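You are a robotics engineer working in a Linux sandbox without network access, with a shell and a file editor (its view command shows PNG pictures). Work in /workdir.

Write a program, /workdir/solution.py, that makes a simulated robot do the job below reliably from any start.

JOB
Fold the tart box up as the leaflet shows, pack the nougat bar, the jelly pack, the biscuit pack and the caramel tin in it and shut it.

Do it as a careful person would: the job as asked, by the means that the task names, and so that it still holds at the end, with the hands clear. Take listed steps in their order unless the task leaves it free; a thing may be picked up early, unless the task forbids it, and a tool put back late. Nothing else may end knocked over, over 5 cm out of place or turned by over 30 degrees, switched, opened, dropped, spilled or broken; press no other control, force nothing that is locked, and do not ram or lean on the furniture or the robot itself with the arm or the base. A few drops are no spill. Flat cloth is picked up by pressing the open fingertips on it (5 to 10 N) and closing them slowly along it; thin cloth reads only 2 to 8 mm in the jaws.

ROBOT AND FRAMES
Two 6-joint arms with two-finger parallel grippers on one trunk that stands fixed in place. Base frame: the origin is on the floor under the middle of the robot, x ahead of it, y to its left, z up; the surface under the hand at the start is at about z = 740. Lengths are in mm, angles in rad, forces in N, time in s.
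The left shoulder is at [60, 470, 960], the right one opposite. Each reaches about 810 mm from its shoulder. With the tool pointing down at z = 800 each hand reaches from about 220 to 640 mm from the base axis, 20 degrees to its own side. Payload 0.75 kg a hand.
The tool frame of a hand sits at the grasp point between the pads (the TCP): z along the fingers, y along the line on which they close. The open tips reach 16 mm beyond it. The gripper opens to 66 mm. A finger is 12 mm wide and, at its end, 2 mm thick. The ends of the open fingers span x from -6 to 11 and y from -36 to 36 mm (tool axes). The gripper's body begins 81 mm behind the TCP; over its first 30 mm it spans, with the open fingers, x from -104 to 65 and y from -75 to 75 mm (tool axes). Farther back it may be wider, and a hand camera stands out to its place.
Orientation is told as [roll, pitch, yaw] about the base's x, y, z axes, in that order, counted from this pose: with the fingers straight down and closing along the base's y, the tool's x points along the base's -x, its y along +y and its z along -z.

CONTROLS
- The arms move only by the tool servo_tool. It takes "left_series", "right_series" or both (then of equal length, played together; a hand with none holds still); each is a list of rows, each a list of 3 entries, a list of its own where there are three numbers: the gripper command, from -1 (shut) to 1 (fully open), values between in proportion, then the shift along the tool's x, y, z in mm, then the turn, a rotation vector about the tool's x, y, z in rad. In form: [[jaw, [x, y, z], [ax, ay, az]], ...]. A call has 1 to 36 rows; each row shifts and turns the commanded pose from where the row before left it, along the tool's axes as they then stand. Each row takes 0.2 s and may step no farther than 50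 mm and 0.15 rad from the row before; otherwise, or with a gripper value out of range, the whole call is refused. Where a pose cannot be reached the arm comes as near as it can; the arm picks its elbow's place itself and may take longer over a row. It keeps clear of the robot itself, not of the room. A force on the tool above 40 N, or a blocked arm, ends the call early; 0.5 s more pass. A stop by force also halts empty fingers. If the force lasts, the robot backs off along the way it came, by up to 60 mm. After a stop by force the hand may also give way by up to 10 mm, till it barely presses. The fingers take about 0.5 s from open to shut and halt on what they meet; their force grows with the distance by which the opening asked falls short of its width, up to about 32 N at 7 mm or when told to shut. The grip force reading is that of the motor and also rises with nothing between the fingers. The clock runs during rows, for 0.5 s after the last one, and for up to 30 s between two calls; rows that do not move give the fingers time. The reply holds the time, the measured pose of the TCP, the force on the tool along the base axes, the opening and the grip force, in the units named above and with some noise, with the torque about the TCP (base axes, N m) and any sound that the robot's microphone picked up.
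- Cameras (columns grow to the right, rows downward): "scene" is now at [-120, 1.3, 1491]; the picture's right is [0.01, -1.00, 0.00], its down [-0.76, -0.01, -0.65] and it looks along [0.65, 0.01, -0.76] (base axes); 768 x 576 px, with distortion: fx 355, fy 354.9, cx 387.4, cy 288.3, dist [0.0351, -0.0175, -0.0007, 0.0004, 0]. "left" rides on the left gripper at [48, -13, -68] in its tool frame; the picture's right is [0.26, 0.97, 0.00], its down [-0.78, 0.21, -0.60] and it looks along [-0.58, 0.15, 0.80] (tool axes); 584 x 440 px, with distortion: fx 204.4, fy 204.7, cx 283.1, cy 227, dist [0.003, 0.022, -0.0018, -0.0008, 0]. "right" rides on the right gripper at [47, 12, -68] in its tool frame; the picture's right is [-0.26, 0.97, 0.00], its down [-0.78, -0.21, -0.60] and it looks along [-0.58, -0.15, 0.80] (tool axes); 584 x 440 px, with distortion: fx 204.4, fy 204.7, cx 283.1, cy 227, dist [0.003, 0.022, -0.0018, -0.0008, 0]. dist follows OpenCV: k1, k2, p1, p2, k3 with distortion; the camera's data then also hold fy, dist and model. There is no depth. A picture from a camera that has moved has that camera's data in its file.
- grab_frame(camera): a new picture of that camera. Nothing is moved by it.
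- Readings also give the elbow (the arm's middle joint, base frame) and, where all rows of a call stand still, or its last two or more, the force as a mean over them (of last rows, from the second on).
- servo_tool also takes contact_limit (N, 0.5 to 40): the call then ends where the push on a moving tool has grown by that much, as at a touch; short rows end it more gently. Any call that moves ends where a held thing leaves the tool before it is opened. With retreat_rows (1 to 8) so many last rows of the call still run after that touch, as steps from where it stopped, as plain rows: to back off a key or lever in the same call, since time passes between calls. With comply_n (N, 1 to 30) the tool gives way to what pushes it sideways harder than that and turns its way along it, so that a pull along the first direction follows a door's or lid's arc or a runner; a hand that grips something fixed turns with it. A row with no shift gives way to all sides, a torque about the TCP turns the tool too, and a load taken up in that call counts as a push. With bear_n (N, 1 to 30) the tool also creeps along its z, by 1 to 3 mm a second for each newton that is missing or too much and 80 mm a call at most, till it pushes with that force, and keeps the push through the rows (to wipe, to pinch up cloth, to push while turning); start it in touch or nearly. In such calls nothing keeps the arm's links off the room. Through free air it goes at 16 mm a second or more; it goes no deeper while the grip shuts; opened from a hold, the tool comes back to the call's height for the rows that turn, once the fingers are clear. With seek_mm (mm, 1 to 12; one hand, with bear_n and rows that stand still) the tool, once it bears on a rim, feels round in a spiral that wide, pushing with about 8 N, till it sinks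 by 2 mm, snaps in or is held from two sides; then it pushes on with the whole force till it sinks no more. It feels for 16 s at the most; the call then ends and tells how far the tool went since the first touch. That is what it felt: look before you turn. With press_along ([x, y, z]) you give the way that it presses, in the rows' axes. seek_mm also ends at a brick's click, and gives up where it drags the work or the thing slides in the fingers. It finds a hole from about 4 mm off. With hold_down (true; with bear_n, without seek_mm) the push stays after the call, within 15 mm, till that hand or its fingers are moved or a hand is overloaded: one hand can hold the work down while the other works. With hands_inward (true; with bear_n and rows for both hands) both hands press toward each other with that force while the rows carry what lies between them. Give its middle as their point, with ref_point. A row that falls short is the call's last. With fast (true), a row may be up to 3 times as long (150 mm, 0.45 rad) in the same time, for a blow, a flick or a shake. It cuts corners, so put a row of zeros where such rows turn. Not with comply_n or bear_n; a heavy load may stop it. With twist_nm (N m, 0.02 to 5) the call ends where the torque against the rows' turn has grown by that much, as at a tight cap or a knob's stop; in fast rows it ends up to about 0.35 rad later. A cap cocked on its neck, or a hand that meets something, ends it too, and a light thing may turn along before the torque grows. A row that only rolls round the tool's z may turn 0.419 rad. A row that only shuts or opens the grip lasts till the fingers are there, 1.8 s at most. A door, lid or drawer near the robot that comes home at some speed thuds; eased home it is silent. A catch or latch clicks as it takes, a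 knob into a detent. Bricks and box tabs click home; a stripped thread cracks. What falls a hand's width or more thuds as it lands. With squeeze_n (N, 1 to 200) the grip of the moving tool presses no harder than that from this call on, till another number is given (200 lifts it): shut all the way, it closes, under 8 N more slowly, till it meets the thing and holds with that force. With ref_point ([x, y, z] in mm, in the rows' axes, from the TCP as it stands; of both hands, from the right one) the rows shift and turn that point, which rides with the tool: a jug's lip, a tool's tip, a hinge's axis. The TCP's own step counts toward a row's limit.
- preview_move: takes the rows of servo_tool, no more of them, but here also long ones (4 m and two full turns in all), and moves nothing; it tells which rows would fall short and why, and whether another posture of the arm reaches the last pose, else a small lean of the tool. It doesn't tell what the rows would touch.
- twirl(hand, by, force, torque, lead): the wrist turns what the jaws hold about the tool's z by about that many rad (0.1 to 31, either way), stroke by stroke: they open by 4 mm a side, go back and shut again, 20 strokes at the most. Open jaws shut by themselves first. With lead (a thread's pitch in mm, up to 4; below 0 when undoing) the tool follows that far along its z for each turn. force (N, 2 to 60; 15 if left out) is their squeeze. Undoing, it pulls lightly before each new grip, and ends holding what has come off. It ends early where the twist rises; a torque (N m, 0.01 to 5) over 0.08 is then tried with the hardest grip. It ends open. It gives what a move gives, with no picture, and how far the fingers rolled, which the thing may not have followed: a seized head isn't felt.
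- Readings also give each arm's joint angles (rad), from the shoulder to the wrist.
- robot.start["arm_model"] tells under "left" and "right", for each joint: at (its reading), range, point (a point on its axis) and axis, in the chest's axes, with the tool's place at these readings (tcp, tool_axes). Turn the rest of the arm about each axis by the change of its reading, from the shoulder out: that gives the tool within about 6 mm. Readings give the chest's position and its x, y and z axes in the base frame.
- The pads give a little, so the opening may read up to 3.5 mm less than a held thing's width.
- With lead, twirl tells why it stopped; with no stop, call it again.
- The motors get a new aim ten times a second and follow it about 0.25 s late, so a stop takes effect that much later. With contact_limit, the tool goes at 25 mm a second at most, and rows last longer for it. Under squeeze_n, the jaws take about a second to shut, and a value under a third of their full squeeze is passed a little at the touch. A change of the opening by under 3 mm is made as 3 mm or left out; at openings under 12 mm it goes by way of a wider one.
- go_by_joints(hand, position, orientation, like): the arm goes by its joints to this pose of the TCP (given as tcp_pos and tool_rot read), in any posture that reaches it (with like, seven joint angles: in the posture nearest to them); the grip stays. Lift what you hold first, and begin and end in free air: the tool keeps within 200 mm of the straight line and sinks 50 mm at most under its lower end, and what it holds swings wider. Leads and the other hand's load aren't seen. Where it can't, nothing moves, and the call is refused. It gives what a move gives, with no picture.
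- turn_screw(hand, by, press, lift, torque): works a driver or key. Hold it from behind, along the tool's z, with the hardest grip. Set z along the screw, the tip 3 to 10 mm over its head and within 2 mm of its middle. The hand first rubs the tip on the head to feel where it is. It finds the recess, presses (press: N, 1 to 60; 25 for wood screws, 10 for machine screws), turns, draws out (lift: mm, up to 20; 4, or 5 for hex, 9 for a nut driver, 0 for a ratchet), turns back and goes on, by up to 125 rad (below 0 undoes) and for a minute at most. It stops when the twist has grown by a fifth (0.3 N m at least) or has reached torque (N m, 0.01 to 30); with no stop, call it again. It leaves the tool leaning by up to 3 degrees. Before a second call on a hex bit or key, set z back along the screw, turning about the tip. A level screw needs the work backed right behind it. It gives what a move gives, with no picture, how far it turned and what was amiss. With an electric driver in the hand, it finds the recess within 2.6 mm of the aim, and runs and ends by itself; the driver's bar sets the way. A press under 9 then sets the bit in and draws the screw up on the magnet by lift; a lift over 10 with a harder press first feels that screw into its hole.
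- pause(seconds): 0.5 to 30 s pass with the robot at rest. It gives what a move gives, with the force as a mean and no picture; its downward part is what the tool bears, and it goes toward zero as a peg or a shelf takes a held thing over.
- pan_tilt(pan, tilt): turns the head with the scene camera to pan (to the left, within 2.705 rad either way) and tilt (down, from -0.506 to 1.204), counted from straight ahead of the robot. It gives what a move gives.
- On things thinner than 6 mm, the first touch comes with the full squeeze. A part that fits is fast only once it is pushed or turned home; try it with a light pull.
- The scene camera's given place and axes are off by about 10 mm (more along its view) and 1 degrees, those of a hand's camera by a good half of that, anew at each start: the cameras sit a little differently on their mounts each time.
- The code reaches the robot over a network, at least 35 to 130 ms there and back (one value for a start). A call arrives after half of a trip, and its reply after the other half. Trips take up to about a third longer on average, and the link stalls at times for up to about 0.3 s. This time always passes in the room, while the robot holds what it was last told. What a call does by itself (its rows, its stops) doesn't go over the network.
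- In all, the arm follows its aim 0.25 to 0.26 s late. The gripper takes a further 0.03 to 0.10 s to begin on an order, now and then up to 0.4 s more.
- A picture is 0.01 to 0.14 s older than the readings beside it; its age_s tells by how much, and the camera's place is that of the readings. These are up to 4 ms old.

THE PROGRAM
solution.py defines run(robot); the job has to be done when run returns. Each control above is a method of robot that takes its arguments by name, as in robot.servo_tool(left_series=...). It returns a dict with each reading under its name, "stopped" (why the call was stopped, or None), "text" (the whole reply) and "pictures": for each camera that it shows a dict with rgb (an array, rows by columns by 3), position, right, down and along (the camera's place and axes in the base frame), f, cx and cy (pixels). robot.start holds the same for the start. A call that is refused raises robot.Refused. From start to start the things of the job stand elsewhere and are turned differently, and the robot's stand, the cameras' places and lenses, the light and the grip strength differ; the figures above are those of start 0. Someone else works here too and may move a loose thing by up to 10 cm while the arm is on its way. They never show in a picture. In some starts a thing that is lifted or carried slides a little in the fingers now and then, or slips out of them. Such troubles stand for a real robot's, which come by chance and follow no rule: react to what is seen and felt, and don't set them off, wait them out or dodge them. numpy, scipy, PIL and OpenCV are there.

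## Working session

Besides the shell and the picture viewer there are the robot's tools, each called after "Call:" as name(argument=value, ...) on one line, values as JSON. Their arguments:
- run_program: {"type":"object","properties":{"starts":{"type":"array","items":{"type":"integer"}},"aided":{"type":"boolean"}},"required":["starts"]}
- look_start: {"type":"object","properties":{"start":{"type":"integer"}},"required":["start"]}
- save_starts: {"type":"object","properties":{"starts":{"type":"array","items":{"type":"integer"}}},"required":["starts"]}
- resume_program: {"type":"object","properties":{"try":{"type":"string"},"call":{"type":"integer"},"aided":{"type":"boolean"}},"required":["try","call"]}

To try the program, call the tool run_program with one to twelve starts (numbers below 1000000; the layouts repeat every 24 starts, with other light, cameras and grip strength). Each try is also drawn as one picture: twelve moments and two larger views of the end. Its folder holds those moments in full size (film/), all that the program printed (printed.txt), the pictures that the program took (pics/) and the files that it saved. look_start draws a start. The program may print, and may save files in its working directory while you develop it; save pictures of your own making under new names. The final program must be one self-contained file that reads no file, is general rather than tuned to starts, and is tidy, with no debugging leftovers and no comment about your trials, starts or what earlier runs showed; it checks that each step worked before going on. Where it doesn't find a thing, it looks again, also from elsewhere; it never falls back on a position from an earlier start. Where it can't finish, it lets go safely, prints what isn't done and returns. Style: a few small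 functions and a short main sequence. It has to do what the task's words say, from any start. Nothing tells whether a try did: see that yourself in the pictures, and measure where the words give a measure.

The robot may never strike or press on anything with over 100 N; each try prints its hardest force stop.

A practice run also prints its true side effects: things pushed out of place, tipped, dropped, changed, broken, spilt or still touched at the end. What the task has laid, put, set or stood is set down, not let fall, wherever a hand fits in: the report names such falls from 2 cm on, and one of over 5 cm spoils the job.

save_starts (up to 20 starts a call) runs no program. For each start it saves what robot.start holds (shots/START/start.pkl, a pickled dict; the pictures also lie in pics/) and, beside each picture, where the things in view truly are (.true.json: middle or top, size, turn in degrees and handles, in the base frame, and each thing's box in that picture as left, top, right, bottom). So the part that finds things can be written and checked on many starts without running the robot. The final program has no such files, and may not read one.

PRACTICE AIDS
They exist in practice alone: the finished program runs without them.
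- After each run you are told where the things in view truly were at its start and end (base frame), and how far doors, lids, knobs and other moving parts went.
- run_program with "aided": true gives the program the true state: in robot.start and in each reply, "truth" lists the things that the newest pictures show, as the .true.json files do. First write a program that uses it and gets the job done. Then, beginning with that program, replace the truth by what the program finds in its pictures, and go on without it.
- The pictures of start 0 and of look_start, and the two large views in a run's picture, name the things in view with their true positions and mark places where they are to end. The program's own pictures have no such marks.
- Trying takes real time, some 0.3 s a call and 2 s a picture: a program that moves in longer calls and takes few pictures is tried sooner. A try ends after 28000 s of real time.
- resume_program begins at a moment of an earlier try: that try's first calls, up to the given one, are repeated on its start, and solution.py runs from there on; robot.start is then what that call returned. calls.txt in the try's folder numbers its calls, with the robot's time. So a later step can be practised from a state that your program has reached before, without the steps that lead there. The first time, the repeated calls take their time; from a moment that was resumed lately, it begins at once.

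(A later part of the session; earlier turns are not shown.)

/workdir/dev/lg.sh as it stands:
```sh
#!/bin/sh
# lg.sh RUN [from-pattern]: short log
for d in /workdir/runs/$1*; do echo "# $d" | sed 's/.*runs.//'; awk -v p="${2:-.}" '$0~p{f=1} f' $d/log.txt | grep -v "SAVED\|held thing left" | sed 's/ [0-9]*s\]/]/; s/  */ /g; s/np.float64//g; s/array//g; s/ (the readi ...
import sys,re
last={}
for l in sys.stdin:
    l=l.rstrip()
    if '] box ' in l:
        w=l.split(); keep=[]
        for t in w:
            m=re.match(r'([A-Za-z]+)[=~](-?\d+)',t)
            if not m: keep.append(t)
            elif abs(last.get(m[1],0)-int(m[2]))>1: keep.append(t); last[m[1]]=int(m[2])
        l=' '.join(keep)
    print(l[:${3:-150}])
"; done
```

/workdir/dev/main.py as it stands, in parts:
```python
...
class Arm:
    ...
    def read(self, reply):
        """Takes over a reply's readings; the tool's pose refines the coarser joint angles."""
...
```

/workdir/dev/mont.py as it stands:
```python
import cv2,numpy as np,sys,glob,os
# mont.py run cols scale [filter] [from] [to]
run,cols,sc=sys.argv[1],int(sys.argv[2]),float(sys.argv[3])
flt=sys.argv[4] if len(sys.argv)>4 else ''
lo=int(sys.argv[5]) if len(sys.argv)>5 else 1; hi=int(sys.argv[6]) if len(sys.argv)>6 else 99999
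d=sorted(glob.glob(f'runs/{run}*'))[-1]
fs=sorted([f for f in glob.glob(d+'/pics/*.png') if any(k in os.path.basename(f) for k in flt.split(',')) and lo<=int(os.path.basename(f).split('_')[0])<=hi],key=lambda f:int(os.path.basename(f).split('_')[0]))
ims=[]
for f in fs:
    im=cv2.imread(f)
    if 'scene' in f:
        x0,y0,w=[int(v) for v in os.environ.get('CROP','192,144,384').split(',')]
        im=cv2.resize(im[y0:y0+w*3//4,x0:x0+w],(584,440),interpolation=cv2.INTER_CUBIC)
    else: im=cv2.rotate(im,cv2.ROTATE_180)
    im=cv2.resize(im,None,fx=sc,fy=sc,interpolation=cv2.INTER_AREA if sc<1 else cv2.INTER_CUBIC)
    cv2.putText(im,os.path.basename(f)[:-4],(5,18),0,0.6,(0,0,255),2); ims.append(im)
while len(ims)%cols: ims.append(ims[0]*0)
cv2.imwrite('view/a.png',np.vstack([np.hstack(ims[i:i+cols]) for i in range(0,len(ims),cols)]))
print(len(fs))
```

Call:
run_program(starts=[99,102,97,98,100,101], aided=true)

```text
start 99: the program ran to its end; ended at 1413 s after 660 calls; force stops 0; side effects: none; picture: runs/139_start99/film.png
truly, at the start (base frame, mm): tart box middle [469.0, -102.0, 741.0], turned 23.0 degrees; nougat bar middle [428.0, 348.0, 749.0], turned -46.0 degrees; tart box inside top [469.0, -101.0, 743.0], turned 23.0 degrees; jelly pack middle [639.0, 118.0, 749.0], turned 105.0 degrees; biscuit pack middle [348.0, -394.0, 749.0], turned 114.0 degrees; caramel tin middle [661.0, -319.0, 749.0], turned -85.0 degrees; tart box left lid wing middle [285.0, 73.0, 741.0], turned to 0.0 degrees (shut 90.0, open 0.0); tart box left back ear middle [321.0, -38.0, 741.0], turned to 0.0 degrees (shut 90.0, open 0.0); tart box left front ear middle [412.0, -254.0, 741.0], turned to -0.0 degrees (shut 90.0, open 0.0); tart box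 lid middle [381.0, 109.0, 741.0], turned to 0.0 degrees (shut 90.0, open 0.0); tart box left side middle [366.0, -146.0, 741.0], turned to 0.0 degrees (shut 90.0, open 0.0); tart box back wall middle [424.0, 6.0, 741.0], turned to -0.0 degrees (shut 90.0, open 0.0); tart box lid flap middle [339.0, 208.0, 741.0], turned to 0.0 degrees (shut 90.0, open 0.0); tart box front wall middle [515.0, -210.0, 741.0], turned to -0.0 degrees (shut 90.0, open 0.0); tart box wall top middle [526.0, -237.0, 741.0], turned to -0.0 degrees (shut 90.0, open 0.0); tart box inner wall middle [537.0, -263.0, 741.0], turned to 0.0 degrees (shut 90.0, open 0.0)
truly, at the end (base frame, mm): tart box middle [418.0, -81.0, 741.0], turned 4.0 degrees; nougat bar middle [430.0, -42.0, 752.0], turned -86.0 degrees; tart box inside top [418.0, -80.0, 743.0], turned 4.0 degrees; jelly pack middle [378.0, -38.0, 752.0], turned 95.0 degrees; biscuit pack middle [381.0, -120.0, 752.0], turned -86.0 degrees; caramel tin middle [457.0, -123.0, 752.0], turned -45.0 degrees; tart box left front ear middle [368.0, -174.0, 767.0], turned to 89.6 degrees (shut 90.0, open 0.0); tart box wall top middle [425.0, -170.0, 793.0], turned to 80.2 degrees (shut 90.0, open 0.0); tart box front wall middle [425.0, -173.0, 767.0], turned to 89.5 degrees (shut 90.0, open 0.0); tart box inner wall middle [424.0, -166.0, 769.0], turned to 98.9 degrees (shut 90.0, open 0.0); tart box lid flap middle [424.0, -161.0, 767.0], turned to 85.9 degrees (shut 90.0, open 0.0); tart box right front ear middle [482.0, -165.0, 767.0], turned to 89.6 degrees (shut 90.0, open 0.0)
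truly, parts that move: tart box left lid wing turns from 90 (shut) to 0 (open) degrees: 0 at the start, 0 to 156.2 on the way, 92.7 at the end; tart box left back ear turns from 90 (shut) to 0 (open) degrees: 0 at the start, -63.4 to 152.5 on the way, 89.6 at the end; tart box left front ear turns from 90 (shut) to 0 (open) degrees: -0 at the start, -63.5 to 150.6 on the way, 89.6 at the end; tart box lid turns from 90 (shut) to 0 (open) degrees: 0 at the start, -0.9 to 94 on the way, 93.9 at the end; tart box left side turns from 90 (shut) to 0 (open) degrees: 0 at the start, 0 to 156.2 on the way, 89.6 at the end; tart box back wall turns from 90 (shut) to 0 (open) degrees: -0 at the start, -0 to 90.5 on the way, 87.5 at the end; tart box lid flap turns from 90 (shut) to 0 (open) degrees: 0 at the start, 0 to 147.9 on the way, 85.9 at the end; tart box front wall turns from 90 (shut) to 0 (open) degrees: -0 at the start, -0.1 to 90.6 on the way, 89.5 at the end

start 102: the program ran to its end; ended at 1416 s after 666 calls; force stops 0; side effects: none; picture: runs/139_start102/film.png
truly, at the start (base frame, mm): tart box middle [479.0, -74.0, 741.0], turned 15.0 degrees; nougat bar middle [313.0, 328.0, 749.0], turned -83.0 degrees; tart box inside top [479.0, -72.0, 743.0], turned 15.0 degrees; jelly pack middle [400.0, 358.0, 749.0], turned -10.0 degrees; biscuit pack middle [451.0, -483.0, 749.0], turned 154.0 degrees; caramel tin middle [445.0, -345.0, 749.0], turned 5.0 degrees; tart box left lid wing middle [319.0, 124.0, 741.0], turned to 0.0 degrees (shut 90.0, open 0.0); tart box left back ear middle [340.0, 10.0, 741.0], turned to 0.0 degrees (shut 90.0, open 0.0); tart box left front ear middle [402.0, -216.0, 741.0], turned to -0.0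 degrees (shut 90.0, open 0.0); tart box lid middle [419.0, 148.0, 741.0], turned to 0.0 degrees (shut 90.0, open 0.0); tart box inner wall middle [525.0, -242.0, 741.0], turned to 0.0 degrees (shut 90.0, open 0.0); tart box back wall middle [448.0, 40.0, 741.0], turned to -0.0 degrees (shut 90.0, open 0.0); tart box wall top middle [518.0, -215.0, 741.0], turned to -0.0 degrees (shut 90.0, open 0.0); tart box front wall middle [510.0, -187.0, 741.0], turned to -0.0 degrees (shut 90.0, open 0.0); tart box lid flap middle [390.0, 251.0, 741.0], turned to 0.0 degrees (shut 90.0, open 0.0); tart box left side middle [371.0, -103.0, 741.0], turned to 0.0 degrees (shut 90.0, open 0.0)
truly, at the end (base frame, mm): tart box middle [412.0, -90.0, 741.0], turned 1.0 degrees; nougat bar middle [424.0, -51.0, 752.0], turned -89.0 degrees; tart box inside top [412.0, -88.0, 743.0], turned 1.0 degrees; jelly pack middle [372.0, -46.0, 752.0], turned -90.0 degrees; biscuit pack middle [374.0, -126.0, 752.0], turned -90.0 degrees; caramel tin middle [448.0, -133.0, 752.0], turned 79.0 degrees; tart box left front ear middle [356.0, -179.0, 767.0], turned to 89.6 degrees (shut 90.0, open 0.0); tart box wall top middle [414.0, -178.0, 793.0], turned to 80.7 degrees (shut 90.0, open 0.0); tart box front wall middle [414.0, -181.0, 767.0], turned to 89.5 degrees (shut 90.0, open 0.0); tart box inner wall middle [414.0, -174.0, 768.0], turned to 98.4 degrees (shut 90.0, open 0.0); tart box lid flap middle [414.0, -170.0, 765.0], turned to 85.3 degrees (shut 90.0, open 0.0)
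truly, parts that move: tart box left lid wing turns from 90 (shut) to 0 (open) degrees: 0 at the start, 0 to 153.9 on the way, 91.2 at the end; tart box left back ear turns from 90 (shut) to 0 (open) degrees: 0 at the start, -41.3 to 150.7 on the way, 89.4 at the end; tart box left front ear turns from 90 (shut) to 0 (open) degrees: -0 at the start, -41.4 to 147.7 on the way, 89.6 at the end; tart box lid turns from 90 (shut) to 0 (open) degrees: 0 at the start, -0.7 to 94.5 on the way, 94.5 at the end; tart box inner wall turns from 90 (shut) to 0 (open) degrees: 0 at the start, -0.1 to 112.1 on the way, 98.4 at the end; tart box back wall turns from 90 (shut) to 0 (open) degrees: -0 at the start, -0 to 90.5 on the way, 87.5 at the end; tart box wall top turns from 90 (shut) to 0 (open) degrees: -0 at the start, -0 to 92.8 on the way, 80.7 at the end; tart box front wall turns from 90 (shut) to 0 (open) degrees: -0 at the start, -0.1 to 90.5 on the way, 89.5 at the end

start 97: the program ran to its end; ended at 1439 s after 649 calls; force stops 0; side effects: none; picture: runs/139_start97/film.png
truly, at the start (base frame, mm): tart box middle [408.0, -85.0, 741.0], turned 36.0 degrees; nougat bar middle [368.0, 412.0, 749.0], turned -174.0 degrees; tart box inside top [407.0, -84.0, 743.0], turned 36.0 degrees; jelly pack middle [507.0, 488.0, 749.0], turned -146.0 degrees; biscuit pack middle [373.0, -444.0, 749.0], turned 171.0 degrees; caramel tin middle [277.0, -291.0, 749.0], turned 119.0 degrees; tart box right lid wing middle [353.0, 163.0, 741.0], turned to 0.0 degrees (shut 90.0, open 0.0); tart box right back ear middle [430.0, 75.0, 741.0], turned to 0.0 degrees (shut 90.0, open 0.0); tart box lid middle [273.0, 100.0, 741.0], turned to -0.0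 degrees (shut 90.0, open 0.0); tart box back wall middle [339.0, 10.0, 741.0], turned to -0.0 degrees (shut 90.0, open 0.0); tart box left side middle [317.0, -151.0, 741.0], turned to 0.0 degrees (shut 90.0, open 0.0); tart box lid flap middle [210.0, 187.0, 741.0], turned to 0.0 degrees (shut 90.0, open 0.0); tart box left back ear middle [249.0, -57.0, 741.0], turned to 0.0 degrees (shut 90.0, open 0.0); tart box right side middle [498.0, -19.0, 741.0], turned to -0.0 degrees (shut 90.0, open 0.0); tart box left front ear middle [386.0, -246.0, 741.0], turned to -0.0 degrees (shut 90.0, open 0.0); tart box front wall middle [477.0, -180.0, 741.0], turned to -0.0 degrees (shut 90.0, open 0.0)
truly, at the end (base frame, mm): tart box middle [418.0, -87.0, 741.0], turned 6.0 degrees; nougat bar middle [430.0, -48.0, 752.0], turned 95.0 degrees; tart box inside top [418.0, -85.0, 743.0], turned 6.0 degrees; jelly pack middle [376.0, -53.0, 752.0], turned 95.0 degrees; biscuit pack middle [383.0, -132.0, 752.0], turned -84.0 degrees; caramel tin middle [460.0, -132.0, 752.0], turned 175.0 degrees; tart box left front ear middle [370.0, -181.0, 767.0], turned to 89.6 degrees (shut 90.0, open 0.0); tart box wall top middle [427.0, -175.0, 793.0], turned to 80.7 degrees (shut 90.0, open 0.0); tart box front wall middle [428.0, -178.0, 767.0], turned to 89.5 degrees (shut 90.0, open 0.0); tart box inner wall middle [427.0, -171.0, 768.0], turned to 98.4 degrees (shut 90.0, open 0.0); tart box lid flap middle [426.0, -167.0, 774.0], turned to 88.0 degrees (shut 90.0, open 0.0)
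truly, parts that move: tart box right lid wing turns from 90 (shut) to 0 (open) degrees: 0 at the start, 0 to 160.1 on the way, 94.5 at the end; tart box right back ear turns from 90 (shut) to 0 (open) degrees: 0 at the start, -76.5 to 158.3 on the way, 89.4 at the end; tart box lid turns from 90 (shut) to 0 (open) degrees: -0 at the start, -1.4 to 94.2 on the way, 91.6 at the end; tart box back wall turns from 90 (shut) to 0 (open) degrees: -0 at the start, -0.2 to 90.5 on the way, 87.1 at the end; tart box left side turns from 90 (shut) to 0 (open) degrees: 0 at the start, 0 to 150.4 on the way, 89.6 at the end; tart box lid flap turns from 90 (shut) to 0 (open) degrees: 0 at the start, 0 to 147.4 on the way, 88 at the end; tart box left back ear turns from 90 (shut) to 0 (open) degrees: 0 at the start, -43 to 151.1 on the way, 89.4 at the end; tart box right side turns from 90 (shut) to 0 (open) degrees: -0 at the start, -0 to 160.3 on the way, 90.2 at the end

start 98: the program ran to its end; ended at 1472 s after 710 calls; force stops 1, the hardest at 42 N; side effects: none; picture: runs/139_start98/film.png
truly, at the start (base frame, mm): tart box middle [452.0, 146.0, 741.0], turned 163.0 degrees; nougat bar middle [346.0, 442.0, 749.0], turned -114.0 degrees; tart box inside top [451.0, 144.0, 743.0], turned 163.0 degrees; jelly pack middle [517.0, 403.0, 749.0], turned 106.0 degrees; biscuit pack middle [440.0, -291.0, 749.0], turned -106.0 degrees; caramel tin middle [543.0, -436.0, 749.0], turned 107.0 degrees; tart box right lid wing middle [287.0, -47.0, 741.0], turned to 0.0 degrees (shut 90.0, open 0.0); tart box right front ear middle [378.0, 291.0, 741.0], turned to -0.0 degrees (shut 90.0, open 0.0); tart box front wall middle [485.0, 258.0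, 741.0], turned to -0.0 degrees (shut 90.0, open 0.0); tart box wall top middle [494.0, 286.0, 741.0], turned to -0.0 degrees (shut 90.0, open 0.0); tart box inner wall middle [502.0, 313.0, 741.0], turned to 0.0 degrees (shut 90.0, open 0.0); tart box lid middle [386.0, -74.0, 741.0], turned to 0.0 degrees (shut 90.0, open 0.0); tart box lid flap middle [355.0, -176.0, 741.0], turned to 0.0 degrees (shut 90.0, open 0.0); tart box right side middle [344.0, 178.0, 741.0], turned to 0.0 degrees (shut 90.0, open 0.0); tart box right back ear middle [311.0, 66.0, 741.0], turned to 0.0 degrees (shut 90.0, open 0.0); tart box back wall middle [418.0, 34.0, 741.0], turned to -0.0 degrees (shut 90.0, open 0.0)
truly, at the end (base frame, mm): tart box wall top middle [424.0, 172.0, 793.0], turned to 90.5 degrees (shut 90.0, open 0.0); tart box front wall middle [424.0, 175.0, 767.0], turned to 89.4 degrees (shut 90.0, open 0.0); tart box inner wall middle [424.0, 168.0, 767.0], turned to 88.7 degrees (shut 90.0, open 0.0); tart box lid flap middle [423.0, 163.0, 766.0], turned to 85.5 degrees (shut 90.0, open 0.0)
truly, parts that move: tart box right lid wing turns from 90 (shut) to 0 (open) degrees: 0 at the start, 0 to 154.2 on the way, 91.6 at the end; tart box right front ear turns from 90 (shut) to 0 (open) degrees: -0 at the start, -27.9 to 148 on the way, 89.6 at the end; tart box front wall turns from 90 (shut) to 0 (open) degrees: -0 at the start, -0.1 to 90.5 on the way, 89.4 at the end; tart box wall top turns from 90 (shut) to 0 (open) degrees: -0 at the start, -0 to 96.5 on the way, 90.5 at the end; tart box inner wall turns from 90 (shut) to 0 (open) degrees: 0 at the start, -0.2 to 109.8 on the way, 88.7 at the end; tart box lid turns from 90 (shut) to 0 (open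) degrees: 0 at the start, -1.5 to 94.3 on the way, 94.3 at the end; tart box lid flap turns from 90 (shut) to 0 (open) degrees: 0 at the start, 0 to 141.2 on the way, 85.5 at the end; tart box right side turns from 90 (shut) to 0 (open) degrees: 0 at the start, 0 to 146.8 on the way, 89.6 at the end

start 100: the program ran to its end; ended at 1373 s after 690 calls; force stops 0; side effects: none; picture: runs/139_start100/film.png
truly, at the start (base frame, mm): tart box middle [409.0, -28.0, 741.0], turned 17.0 degrees; nougat bar middle [403.0, 474.0, 749.0], turned 122.0 degrees; tart box inside top [408.0, -26.0, 743.0], turned 17.0 degrees; jelly pack middle [504.0, 400.0, 749.0], turned -31.0 degrees; biscuit pack middle [449.0, -349.0, 749.0], turned 43.0 degrees; caramel tin middle [296.0, -332.0, 749.0], turned -113.0 degrees; tart box lid middle [341.0, 191.0, 741.0], turned to 0.0 degrees (shut 90.0, open 0.0); tart box right lid wing middle [437.0, 225.0, 741.0], turned to 0.0 degrees (shut 90.0, open 0.0); tart box back wall middle [374.0, 84.0, 741.0], turned to -0.0 degrees (shut 90.0, open 0.0); tart box right back ear middle [481.0, 117.0, 741.0], turned to 0.0 degrees (shut 90.0, open 0.0); tart box lid flap middle [309.0, 294.0, 741.0], turned to 0.0 degrees (shut 90.0, open 0.0); tart box left lid wing middle [243.0, 165.0, 741.0], turned to 0.0 degrees (shut 90.0, open 0.0); tart box left back ear middle [267.0, 51.0, 741.0], turned to 0.0 degrees (shut 90.0, open 0.0); tart box right side middle [516.0, 6.0, 741.0], turned to 0.0 degrees (shut 90.0, open 0.0); tart box left side middle [301.0, -61.0, 741.0], turned to 0.0 degrees (shut 90.0, open 0.0); tart box left front ear middle [336.0, -173.0, 741.0], turned to -0.0 degrees (shut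 90.0, open 0.0)
truly, at the end (base frame, mm): tart box middle [405.0, -92.0, 741.0], turned 1.0 degrees; nougat bar middle [421.0, -52.0, 752.0], turned 91.0 degrees; tart box inside top [405.0, -90.0, 743.0], turned 1.0 degrees; jelly pack middle [367.0, -43.0, 752.0], turned -90.0 degrees; biscuit pack middle [367.0, -130.0, 752.0], turned 91.0 degrees; caramel tin middle [440.0, -132.0, 752.0], turned -51.0 degrees; tart box left front ear middle [349.0, -181.0, 767.0], turned to 89.6 degrees (shut 90.0, open 0.0); tart box wall top middle [406.0, -180.0, 793.0], turned to 90.1 degrees (shut 90.0, open 0.0); tart box front wall middle [406.0, -184.0, 767.0], turned to 89.4 degrees (shut 90.0, open 0.0); tart box inner wall middle [406.0, -177.0, 767.0], turned to 89.1 degrees (shut 90.0, open 0.0); tart box lid flap middle [406.0, -172.0, 767.0], turned to 85.8 degrees (shut 90.0, open 0.0)
truly, parts that move: tart box lid turns from 90 (shut) to 0 (open) degrees: 0 at the start, -1.2 to 93.9 on the way, 93.9 at the end; tart box right lid wing turns from 90 (shut) to 0 (open) degrees: 0 at the start, 0 to 163.8 on the way, 96.8 at the end; tart box back wall turns from 90 (shut) to 0 (open) degrees: -0 at the start, -1.2 to 90.5 on the way, 87.4 at the end; tart box right back ear turns from 90 (shut) to 0 (open) degrees: 0 at the start, -71.2 to 155.9 on the way, 89.5 at the end; tart box lid flap turns from 90 (shut) to 0 (open) degrees: 0 at the start, 0 to 146.6 on the way, 85.8 at the end; tart box left lid wing turns from 90 (shut) to 0 (open) degrees: 0 at the start, 0 to 152.5 on the way, 90.5 at the end; tart box left back ear turns from 90 (shut) to 0 (open) degrees: 0 at the start, -29.3 to 150.1 on the way, 89.4 at the end; tart box right side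 turns from 90 (shut) to 0 (open) degrees: 0 at the start, 0 to 158.7 on the way, 90.9 at the end

start 101: the program ran to its end; ended at 1251 s after 579 calls; force stops 0; side effects: none; picture: runs/139_start101/film.png
truly, at the start (base frame, mm): tart box middle [444.0, 1.0, 741.0], turned -166.0 degrees; nougat bar middle [320.0, 274.0, 749.0], turned -121.0 degrees; tart box inside top [444.0, 0.0, 743.0], turned -166.0 degrees; jelly pack middle [499.0, 262.0, 749.0], turned 6.0 degrees; biscuit pack middle [505.0, -462.0, 749.0], turned -2.0 degrees; caramel tin middle [343.0, -436.0, 749.0], turned 125.0 degrees; tart box right lid wing middle [401.0, -249.0, 741.0], turned to 0.0 degrees (shut 90.0, open 0.0); tart box right back ear middle [363.0, -139.0, 741.0], turned to 0.0 degrees (shut 90.0, open 0.0); tart box lid middle [499.0, -221.0, 741.0], turned to 0.0 degrees (shut 90.0, open 0.0); tart box right front ear middle [306.0, 88.0, 741.0], turned to -0.0 degrees (shut 90.0, open 0.0); tart box right side middle [335.0, -26.0, 741.0], turned to 0.0 degrees (shut 90.0, open 0.0); tart box front wall middle [415.0, 115.0, 741.0], turned to -0.0 degrees (shut 90.0, open 0.0); tart box wall top middle [408.0, 143.0, 741.0], turned to -0.0 degrees (shut 90.0, open 0.0); tart box back wall middle [472.0, -113.0, 741.0], turned to -0.0 degrees (shut 90.0, open 0.0); tart box lid flap middle [525.0, -325.0, 741.0], turned to 0.0 degrees (shut 90.0, open 0.0); tart box inner wall middle [401.0, 171.0, 741.0], turned to 0.0 degrees (shut 90.0, open 0.0)
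truly, at the end (base frame, mm): tart box wall top middle [411.0, 173.0, 792.0], turned to 93.9 degrees (shut 90.0, open 0.0); tart box front wall middle [411.0, 177.0, 767.0], turned to 89.5 degrees (shut 90.0, open 0.0); tart box inner wall middle [411.0, 169.0, 767.0], turned to 85.3 degrees (shut 90.0, open 0.0); tart box lid flap middle [411.0, 165.0, 767.0], turned to 86.1 degrees (shut 90.0, open 0.0)
truly, parts that move: tart box right lid wing turns from 90 (shut) to 0 (open) degrees: 0 at the start, 0 to 154.4 on the way, 91.7 at the end; tart box right back ear turns from 90 (shut) to 0 (open) degrees: 0 at the start, -39.6 to 153 on the way, 89.7 at the end; tart box lid turns from 90 (shut) to 0 (open) degrees: 0 at the start, -0.3 to 93.9 on the way, 93.7 at the end; tart box right front ear turns from 90 (shut) to 0 (open) degrees: -0 at the start, -39.6 to 145.8 on the way, 89.6 at the end; tart box right side turns from 90 (shut) to 0 (open) degrees: 0 at the start, 0 to 149.5 on the way, 89.8 at the end; tart box front wall turns from 90 (shut) to 0 (open) degrees: -0 at the start, -0.1 to 90.5 on the way, 89.5 at the end; tart box wall top turns from 90 (shut) to 0 (open) degrees: -0 at the start, -0 to 97.7 on the way, 93.9 at the end; tart box back wall turns from 90 (shut) to 0 (open) degrees: -0 at the start, -0.2 to 90.5 on the way, 87.5 at the end
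```

```bash
cd /workdir; cp dev/main.py dev/versions/v2.py; sh dev/lg.sh 139 . 170 | grep "#\|139_\|two\|blank\|PRINT\|!!" | grep -v "click" | cut -c1-130; sh dev/lg.sh 139_start97 "fold_the_wings" 150 | grep -v "find\|grip\| e [lr]"
```

```text
139_start100
[0] == find_the_blank
[106] blank [407.2 -27.7 107.4]
[110] two r go[-26. -71.] did[-28. -71.] F4 l go[ 57. -60.] did[ 55. -55.] F22
[114] blank [426.7 -87.8 93.5]
[118] two r go[-18. 3.] did[-16. -0.] F4 l go[-1. 3.] did[-3. 3.] F5
[122] blank [421.8 -85.6 92.3]
139_start101
[0] == find_the_blank
[65] blank [443.4 -3.1 283.7]
[69] two l go[ 1. 104.] did[-2. 99.] F7 r go[-65. 98.] did[-47. 80.] F17
[73] blank [421.6 80.1 273.6]
[77] two l go[4. 6.] did[-0. 1.] F15 r go[-14. 5.] did[-9. -0.] F4
[81] blank [420.6 82.4 272. ]
139_start102
[0] == find_the_blank
[65] blank [484.7 -67.1 106.1]
[69] two r go[-112. -25.] did[-108. -29.] F3 l go[-35. -16.] did[-29. -7.] F5
[73] blank [437.9 -82.9 97.3]
[77] two r go[-39. -3.] did[-33. -6.] F5 l go[-4. -1.] did[-5. 1.] F5
[81] blank [426.3 -84.2 94.1]
[85] two r go[-19. -1.] did[-15. -4.] F4 l go[ 1. -1.] did[0. 0.] F15
[89] blank [426.5 -84.2 94. ]
[93] two r go[-19. -1.] did[-15. -4.] F4 l go[ 1. -1.] did[-0. 0.] F15
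[97] blank [426. -84.8 93.6]
[101] two r go[-17. -0.] did[-13. -5.] F4 l go[ 0. -0.] did[-0. 0.] F14
[105] blank [426.4 -84.9 93.5]
139_start97
[0] == find_the_blank
[54] blank [406.5 -81.9 126.3]
[58] two r go[-62. -24.] did[-59. -29.] F5 l go[103. 21.] did[88. 15.] F18
[62] blank [433.4 -86. 104.7]
[66] two r go[-50. -2.] did[-46. -8.] F5 l go[20. 5.] did[7. 1.] F19
[70] blank [435.7 -85.1 100. ]
[74] two r go[-42. -1.] did[-39. -5.] F4 l go[6. 2.] did[-0. 0.] F16
[78] blank [434.3 -85.1 98.6]
[82] two r go[-38. -1.] did[-34. -3.] F4 l go[4. 2.] did[-2. 2.] F18
[86] blank [427.4 -84.8 96.1]
[90] two r go[-24. -1.] did[-22. -4.] F4 l go[5. 0.] did[-1. 2.] F18
[94] blank [425.9 -84.8 95.3]
[98] two r go[-21. -1.] did[-18. -3.] F4 l go[5. 0.] did[-1. 0.] F19
[102] blank [425.5 -85.2 94.7]
139_start98
[0] == find_the_blank
[106] blank [450.6 148.7 253.3]
[110] two l go[-74. -69.] did[-70. -60.] F6 r go[ 5. -79.] did[ -0. -74.] F5
[114] blank [422.7 92.9 264.8]
[118] two l go[-17. -9.] did[-13. -3.] F5 r go[ 8. -10.] did[-0. -2.] F16
[122] blank [425.4 86.7 265.9]
[126] two l go[-18. -2.] did[-16. 3.] F4 r go[ 2. -2.] did[-0. -0.] F17
[130] blank [425.8 86.5 266. ]
[134] two l go[-18. -1.] did[-14. 4.] F4 r go[ 2. -2.] did[-0. -0.] F16
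[138] blank [426.8 85.7 266. ]
[142] two l go[-19. -1.] did[-17. 3.] F4 r go[ 0. -1.] did[-0. -0.] F14
[146] blank [426.9 85.5 266.1]
[201] !! ['stopped in row 2 (left hand): the force on the tool passed its limit at 42 N
[202] PRINT While trying to raise the near side: stopped in row 2 (left hand): the force on the tool passed its limit at 42 N
139_start99
[0] == find_the_blank
[80] blank [ 464.4 -100.7 112.9]
[84] two r go[-103. 10.] did[-98. 4.] F4 l go[ 5. 28.] did[-3. 25.] F8
[88] blank [431. -86.7 99.3]
[92] two r go[-35. 1.] did[-29. -4.] F3 l go[9. 4.] did[0. 0.] F18
[96] blank [432.5 -86.9 97.7]
[100] two r go[-34. 1.] did[-28. -3.] F4 l go[3. 3.] did[-1. 0.] F15
[104] blank [431.1 -86.6 96.6]
[108] two r go[-30. 1.] did[-26. -3.] F5 l go[2. 3.] did[-0. 0.] F17
[112] blank [429.4 -85. 95.5]
[116] two r go[-25. -0.] did[-24. -5.] F3 l go[1. 1.] did[-0. -0.] F16
[120] blank [429.3 -84.9 95.3]
[124] two r go[-25. -1.] did[-23. -5.] F4 l go[1. 0.] did[-1. 2.] F5
[128] blank [422.6 -83.8 92.9]
139_start97
[386] == fold_the_wings_and_the_flap_up
[391] see 424 -79 96
[393] pin -22.0 [ 1. 2. 26.] [1. 2. 0.]
[396] see 424 -78 96
[402] stroke 0 p0 w60/g4 w58/g6 w46/g0
[406] see 424 -79 96 nW-0
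[413] stroke -0 p0 w61/g3 w55/g5 w52/g8 w48/g7
[417] see 423 -79 96 nW25(21)
[423] stroke 25 p0 w58/g5 w49/g7 w30/g1
[427] see 423 -79 95 nW52
[436] stroke 52 p0 w44/g0 w17/g8 w4/g0 w5/g5 w2/g27
[442] see 422 -81 95 nW76
[448] press near wing 154 4 0/-64,23 4/-61,18
[451] see 421 -83 95 nW94
[457] stroke 0 p0 w61/g1 w58/g6 w45/g0
[461] see 422 -82 95 fW4
[468] stroke 4 p0 w59/g2 w55/g2 w52/g8 w48/g7
[472] see 422 -83 96 fW23
[478] stroke 23 p0 w55/g6 w46/g5 w36/g4
[482] see 422 -83 98 fW39
[489] stroke 39 p0 w55/g2 w31/g0 w8/g4 w2/g33
[493] see 423 -84 97 fW78
[499] press far wing 154 4 0/68,24 4/61,18
[502] see 423 -83 97 fW96
[509] stroke 0 p0 w61/g6 w61/g6 w58/g9 w54/g6
[513] see 423 -83 97 f25
[519] stroke 25 p0 w55/g6 w48/g7 w23/g0
[523] see 423 -83 97 f59
[532] stroke 59 p0 w45/g0 w17/g7 w3/g0 w7/g3 w2/g33
[538] see 423 -83 97 f84
[538] == pack_the_things
[556] see 419 -82 97
[571] see 419 -82 97
[586] see 417 -83 97
[601] see 419 -83 97
[601] == shut_the_lid
[604] see 418 -83 97
[606] pin -23.0 [ 5. 3. 28.] [-2. -0. 1.]
[609] see 419 -83 97 bw-2 l2 f82
[618] see 419 -83 97 bw-1 l20(-1) f73(83)
[627] see 419 -85 97 bw88 l64(61) f79(83)
[634] tuck z [ -5. -81. 41.] [ 0. -77. 47.]
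[638] see 420 -83 96 bw81(88) l100(90)
[648] see 419 -82 96 bw85 l94
```

```bash
cd /workdir; cat > dev/t16.py <<'E'
import sys,re,glob,os
for d in sorted(glob.glob('/workdir/runs/'+sys.argv[1]+'*')):
    out=[]; L=open(d+'/log.txt').read().split('\n')
    for i,l in enumerate(L):
        m=re.search(r'stroke (-?\d+) p',l)
        if m:
            s=next((x for x in L[i+1:] if '] see' in x),'')
            k=re.findall(r' (ns|fs|nW|fW|f|fw)(-?\d+)(?:\((~?-?\d+)\))?',s)
            if k and int(m[1])<15: out.append(f"{k[0][0]}{m[1]}>{k[0][2] or k[0][1]}")
    print(os.path.basename(d),' '.join(out))
E
python3 dev/t16.py 139; sh dev/lg.sh 139_start98 "fold_the_sides" 130 | head -14; python3 dev/mont.py 139_start97 3 0.7 scene,right 640 700; ls runs/139_start97/pics | grep png | sort -n | tail -6
```

```text
139_start100 ns0>~16 fs0>5 fs5>18 fw0>32 nW0>1 nW1>1 nW1>0 nW3>0 nW3>18 fW0>2 fW2>3 fW3>21 f0>23
139_start101 ns0>17 fs0>14 fs14>31 fw0>34 nW0>20 fW0>22 f0>24
139_start102 ns0>~19 fs0>9 fs9>26 fw0>30 nW0>1 nW1>4 nW13>31 fW0>12 f0>21
139_start97 ns0>3 ns3>20 fs0>13 fs13>30 fw0>33 nW0>-0 nW-0>21 fW0>4 fW4>23 f0>25
139_start98 ns0>-1 ns-1>~17 fs0>11 fs11>27 fw0>32 nW0>0 nW0>-0 nW-0>-1 nW-1>25 fW0>2 fW2>6 fW10>29 f0>23
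139_start99 ns0>20 fs0>10 fs10>27 fw0>33 nW0>22 fW0>22 f0>23
139_start98
[188] == fold_the_sides_up
[191] see 428 85 266
[193] pin -25.0 [ 4. 3. 24.] [-2. -1. 0.]
[196] see 428 87 266
[201] !! ['stopped in row 2 (left hand): the force on the tool passed its limit at 42 N
[202] stroke 0 p0 w61/g5 w59/g5
[202] PRINT While trying to raise the near side: stopped in row 2 (left hand): the force on the tool passed its limit at 42 N
[208] e left [ 0. -1. -1.]
[210] see 429 86 266 ns-1
[211] e left [ 1. -1. 1.]
[217] stroke -1 p0 w60/g3 w55/g6 w53/g8 w51/g7
[219] e left [ 0. -1. 0.]
[221] see 428 87 266 ns20(~17)
8
660_scene.png
661_right.png
671_scene.png
672_right.png
681_scene.png
682_right.png
```

```bash
cd /workdir; for s in 100 102 98 97; do echo "# $s"; grep -A4 "stroke -\?[0-7] p" runs/139_start$s/log.txt | grep "stroke -\?[0-7] p\|see" | sed 's/^\[[0-9]* [0-9]*s\] //; s/see [0-9 -]* //; s/E [-0-9. ]* //' | awk '/stroke/{s=$0; next} s{print s, "=>", $0; s=""}' | sed 's/stroke //; s/  */ /g' | grep -v " fw\| f[0-9]"; done
```

```text
# 100
0 p0 w61/g3 w56/g5 w54/g9 w52/g7 => ns19(~16)
0 p1 w60/g5 w56/g7 w43/g0 => fs5
5 p0 w60/g2 w55/g5 w53/g9 w49/g6 => fs18
0 p0 w61/g3 w61/g9 w49/g0 => nW1
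1 p0 w61/g3 w57/g8 w42/g0 => nW1
1 p0 w61/g2 w60/g8 w47/g0 => nW3(0)
3 p0 w60/g0 w60/g7 w46/g0 => nW3(0)
3 p0 w60/g2 w58/g7 w55/g9 w45/g0 => nW23(18)
0 p0 w60/g1 w55/g6 w41/g0 => fW2
2 p0 w61/g2 w54/g4 w38/g0 => fW3
3 p0 w60/g2 w55/g6 w52/g9 w49/g6 => fW21
# 102
0 p0 w61/g1 w59/g9 w57/g9 w55/g6 => ns25(~19)
0 p14 w61/g4 w56/g5 w54/g8 w41/g0 => fs9
0 p0 w59/g3 w57/g9 w45/g0 => nW1
1 p0 w61/g3 w55/g8 w41/g0 => nW13(4)
0 p0 w60/g4 w57/g7 w55/g8 w39/g0 => fW17(12)
# 98
0 p0 w61/g5 w59/g5 => ns-1
-1 p0 w60/g3 w55/g6 w53/g8 w51/g7 => ns20(~17)
0 p5 w61/g0 w58/g7 w56/g9 w42/g0 => fs11
0 p0 w59/g0 w59/g9 w45/g0 => nW0
0 p0 w59/g4 w55/g9 w40/g0 => nW-0
-0 p0 w60/g2 w57/g6 w44/g0 => nW-1
-1 p0 w60/g2 w60/g9 w57/g7 w53/g8 => nW25
0 p0 w60/g4 w54/g5 w42/g0 => fW2
2 p0 w61/g3 w54/g1 w38/g0 => fW10(6)
# 97
0 p0 w61/g4 w60/g10 w48/g0 => ns3
3 p0 w62/g4 w58/g8 w54/g9 w52/g7 => ns20
0 p9 w60/g2 w56/g7 w53/g8 w39/g0 => fs13
0 p0 w60/g4 w58/g6 w46/g0 => nW-0
-0 p0 w61/g3 w55/g5 w52/g8 w48/g7 => nW25(21)
0 p0 w61/g1 w58/g6 w45/g0 => fW4
4 p0 w59/g2 w55/g2 w52/g8 w48/g7 => fW23
```

```bash
cd /workdir; for d in runs/139* runs/129*; do echo -n "$(basename $d): "; sh dev/lg.sh $(basename $d) "fold_the_wings" 200 | awk '/pack_the/{exit} /stroke/{w=$NF} /see.* f[0-9]/{printf "%s[%s] ", $NF, w} /see.*W[89]/{printf "%s ", $NF}'; sh dev/lg.sh $(basename $d) "shut_the_lid" 200 | grep "see" | tail -3 | sed 's/.*bw/bw/' | tr '\n' ';'; echo; done
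```

```text
139_start100: nW91 fW99 f23[w52/g7] f57[w26/g1] f81[w2/g32] bw82(90) l69(59) f73(79);bw81(87) l100(91);bw83(~87) l98(94);
139_start101: nW94 fW97 f24[w51/g6] f50[w36/g2] f73(77)[w2/g21] bw87 l69(66) f72(75);bw78(88) l100(92);bw84(~88) l94;
139_start102: nW92 fW96 f21[w49/g6] f51[w24/g0] f73[w2/g33] bw88 l70(67) f76;bw82(88) l96(92);bw85(~88) l98(94);
139_start97: nW94 fW96 f25[w54/g6] f59[w23/g0] f84[w2/g33] bw88 l64(61) f79(83);bw81(88) l100(90);bw85 l94;
139_start98: nW92 fW98(96) f23[w51/g6] f55[w30/g1] f73(76)[w2/g33] bw88 l64(62) f75;bw78(88) l100(92);bw87 l96;
139_start99: nW94 fW94 f23[w54/g6] f56[w26/g0] f84[w2/g33] bw88 l70 f83;bw78(88) l100(92);bw86 l96;
129_start11: nW90 fW92 f18(21)[w49/g5] f38[w39/g3] f72(76)[w2/g33] bw94(90) l58(63) f82(74);bw82(88) l98(93);bw82(~88) l97(93);
129_start12: nW92 fW93 f18[w47/g7] f45[w41/g4] f78[w3/g8] bw91 l64 f79;bw73(88) l106(92);bw86 l92;
129_start13: nW96(91) fW97 f22[w51/g6] f55[w28/g0] f75[w2/g33] bw94(90) l58(62) f80(77);bw92 l90;bw94(~87) l82(89);
129_start8: nW92 fW93 f25(22)[w50/g7] f57[w26/g1] f79[w2/g33] bw94(90) l58(62) f83(78);bw93(89) l88(92);bw92(~87) l82(88);
129_start9: nW92 fW95 f2[w45/g0] f8[w46/g0] f30[w44/g5] f70[w2/g33] bw89 l64 f73;bw84(88) l98(94);bw84(~88) l98(94);
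```

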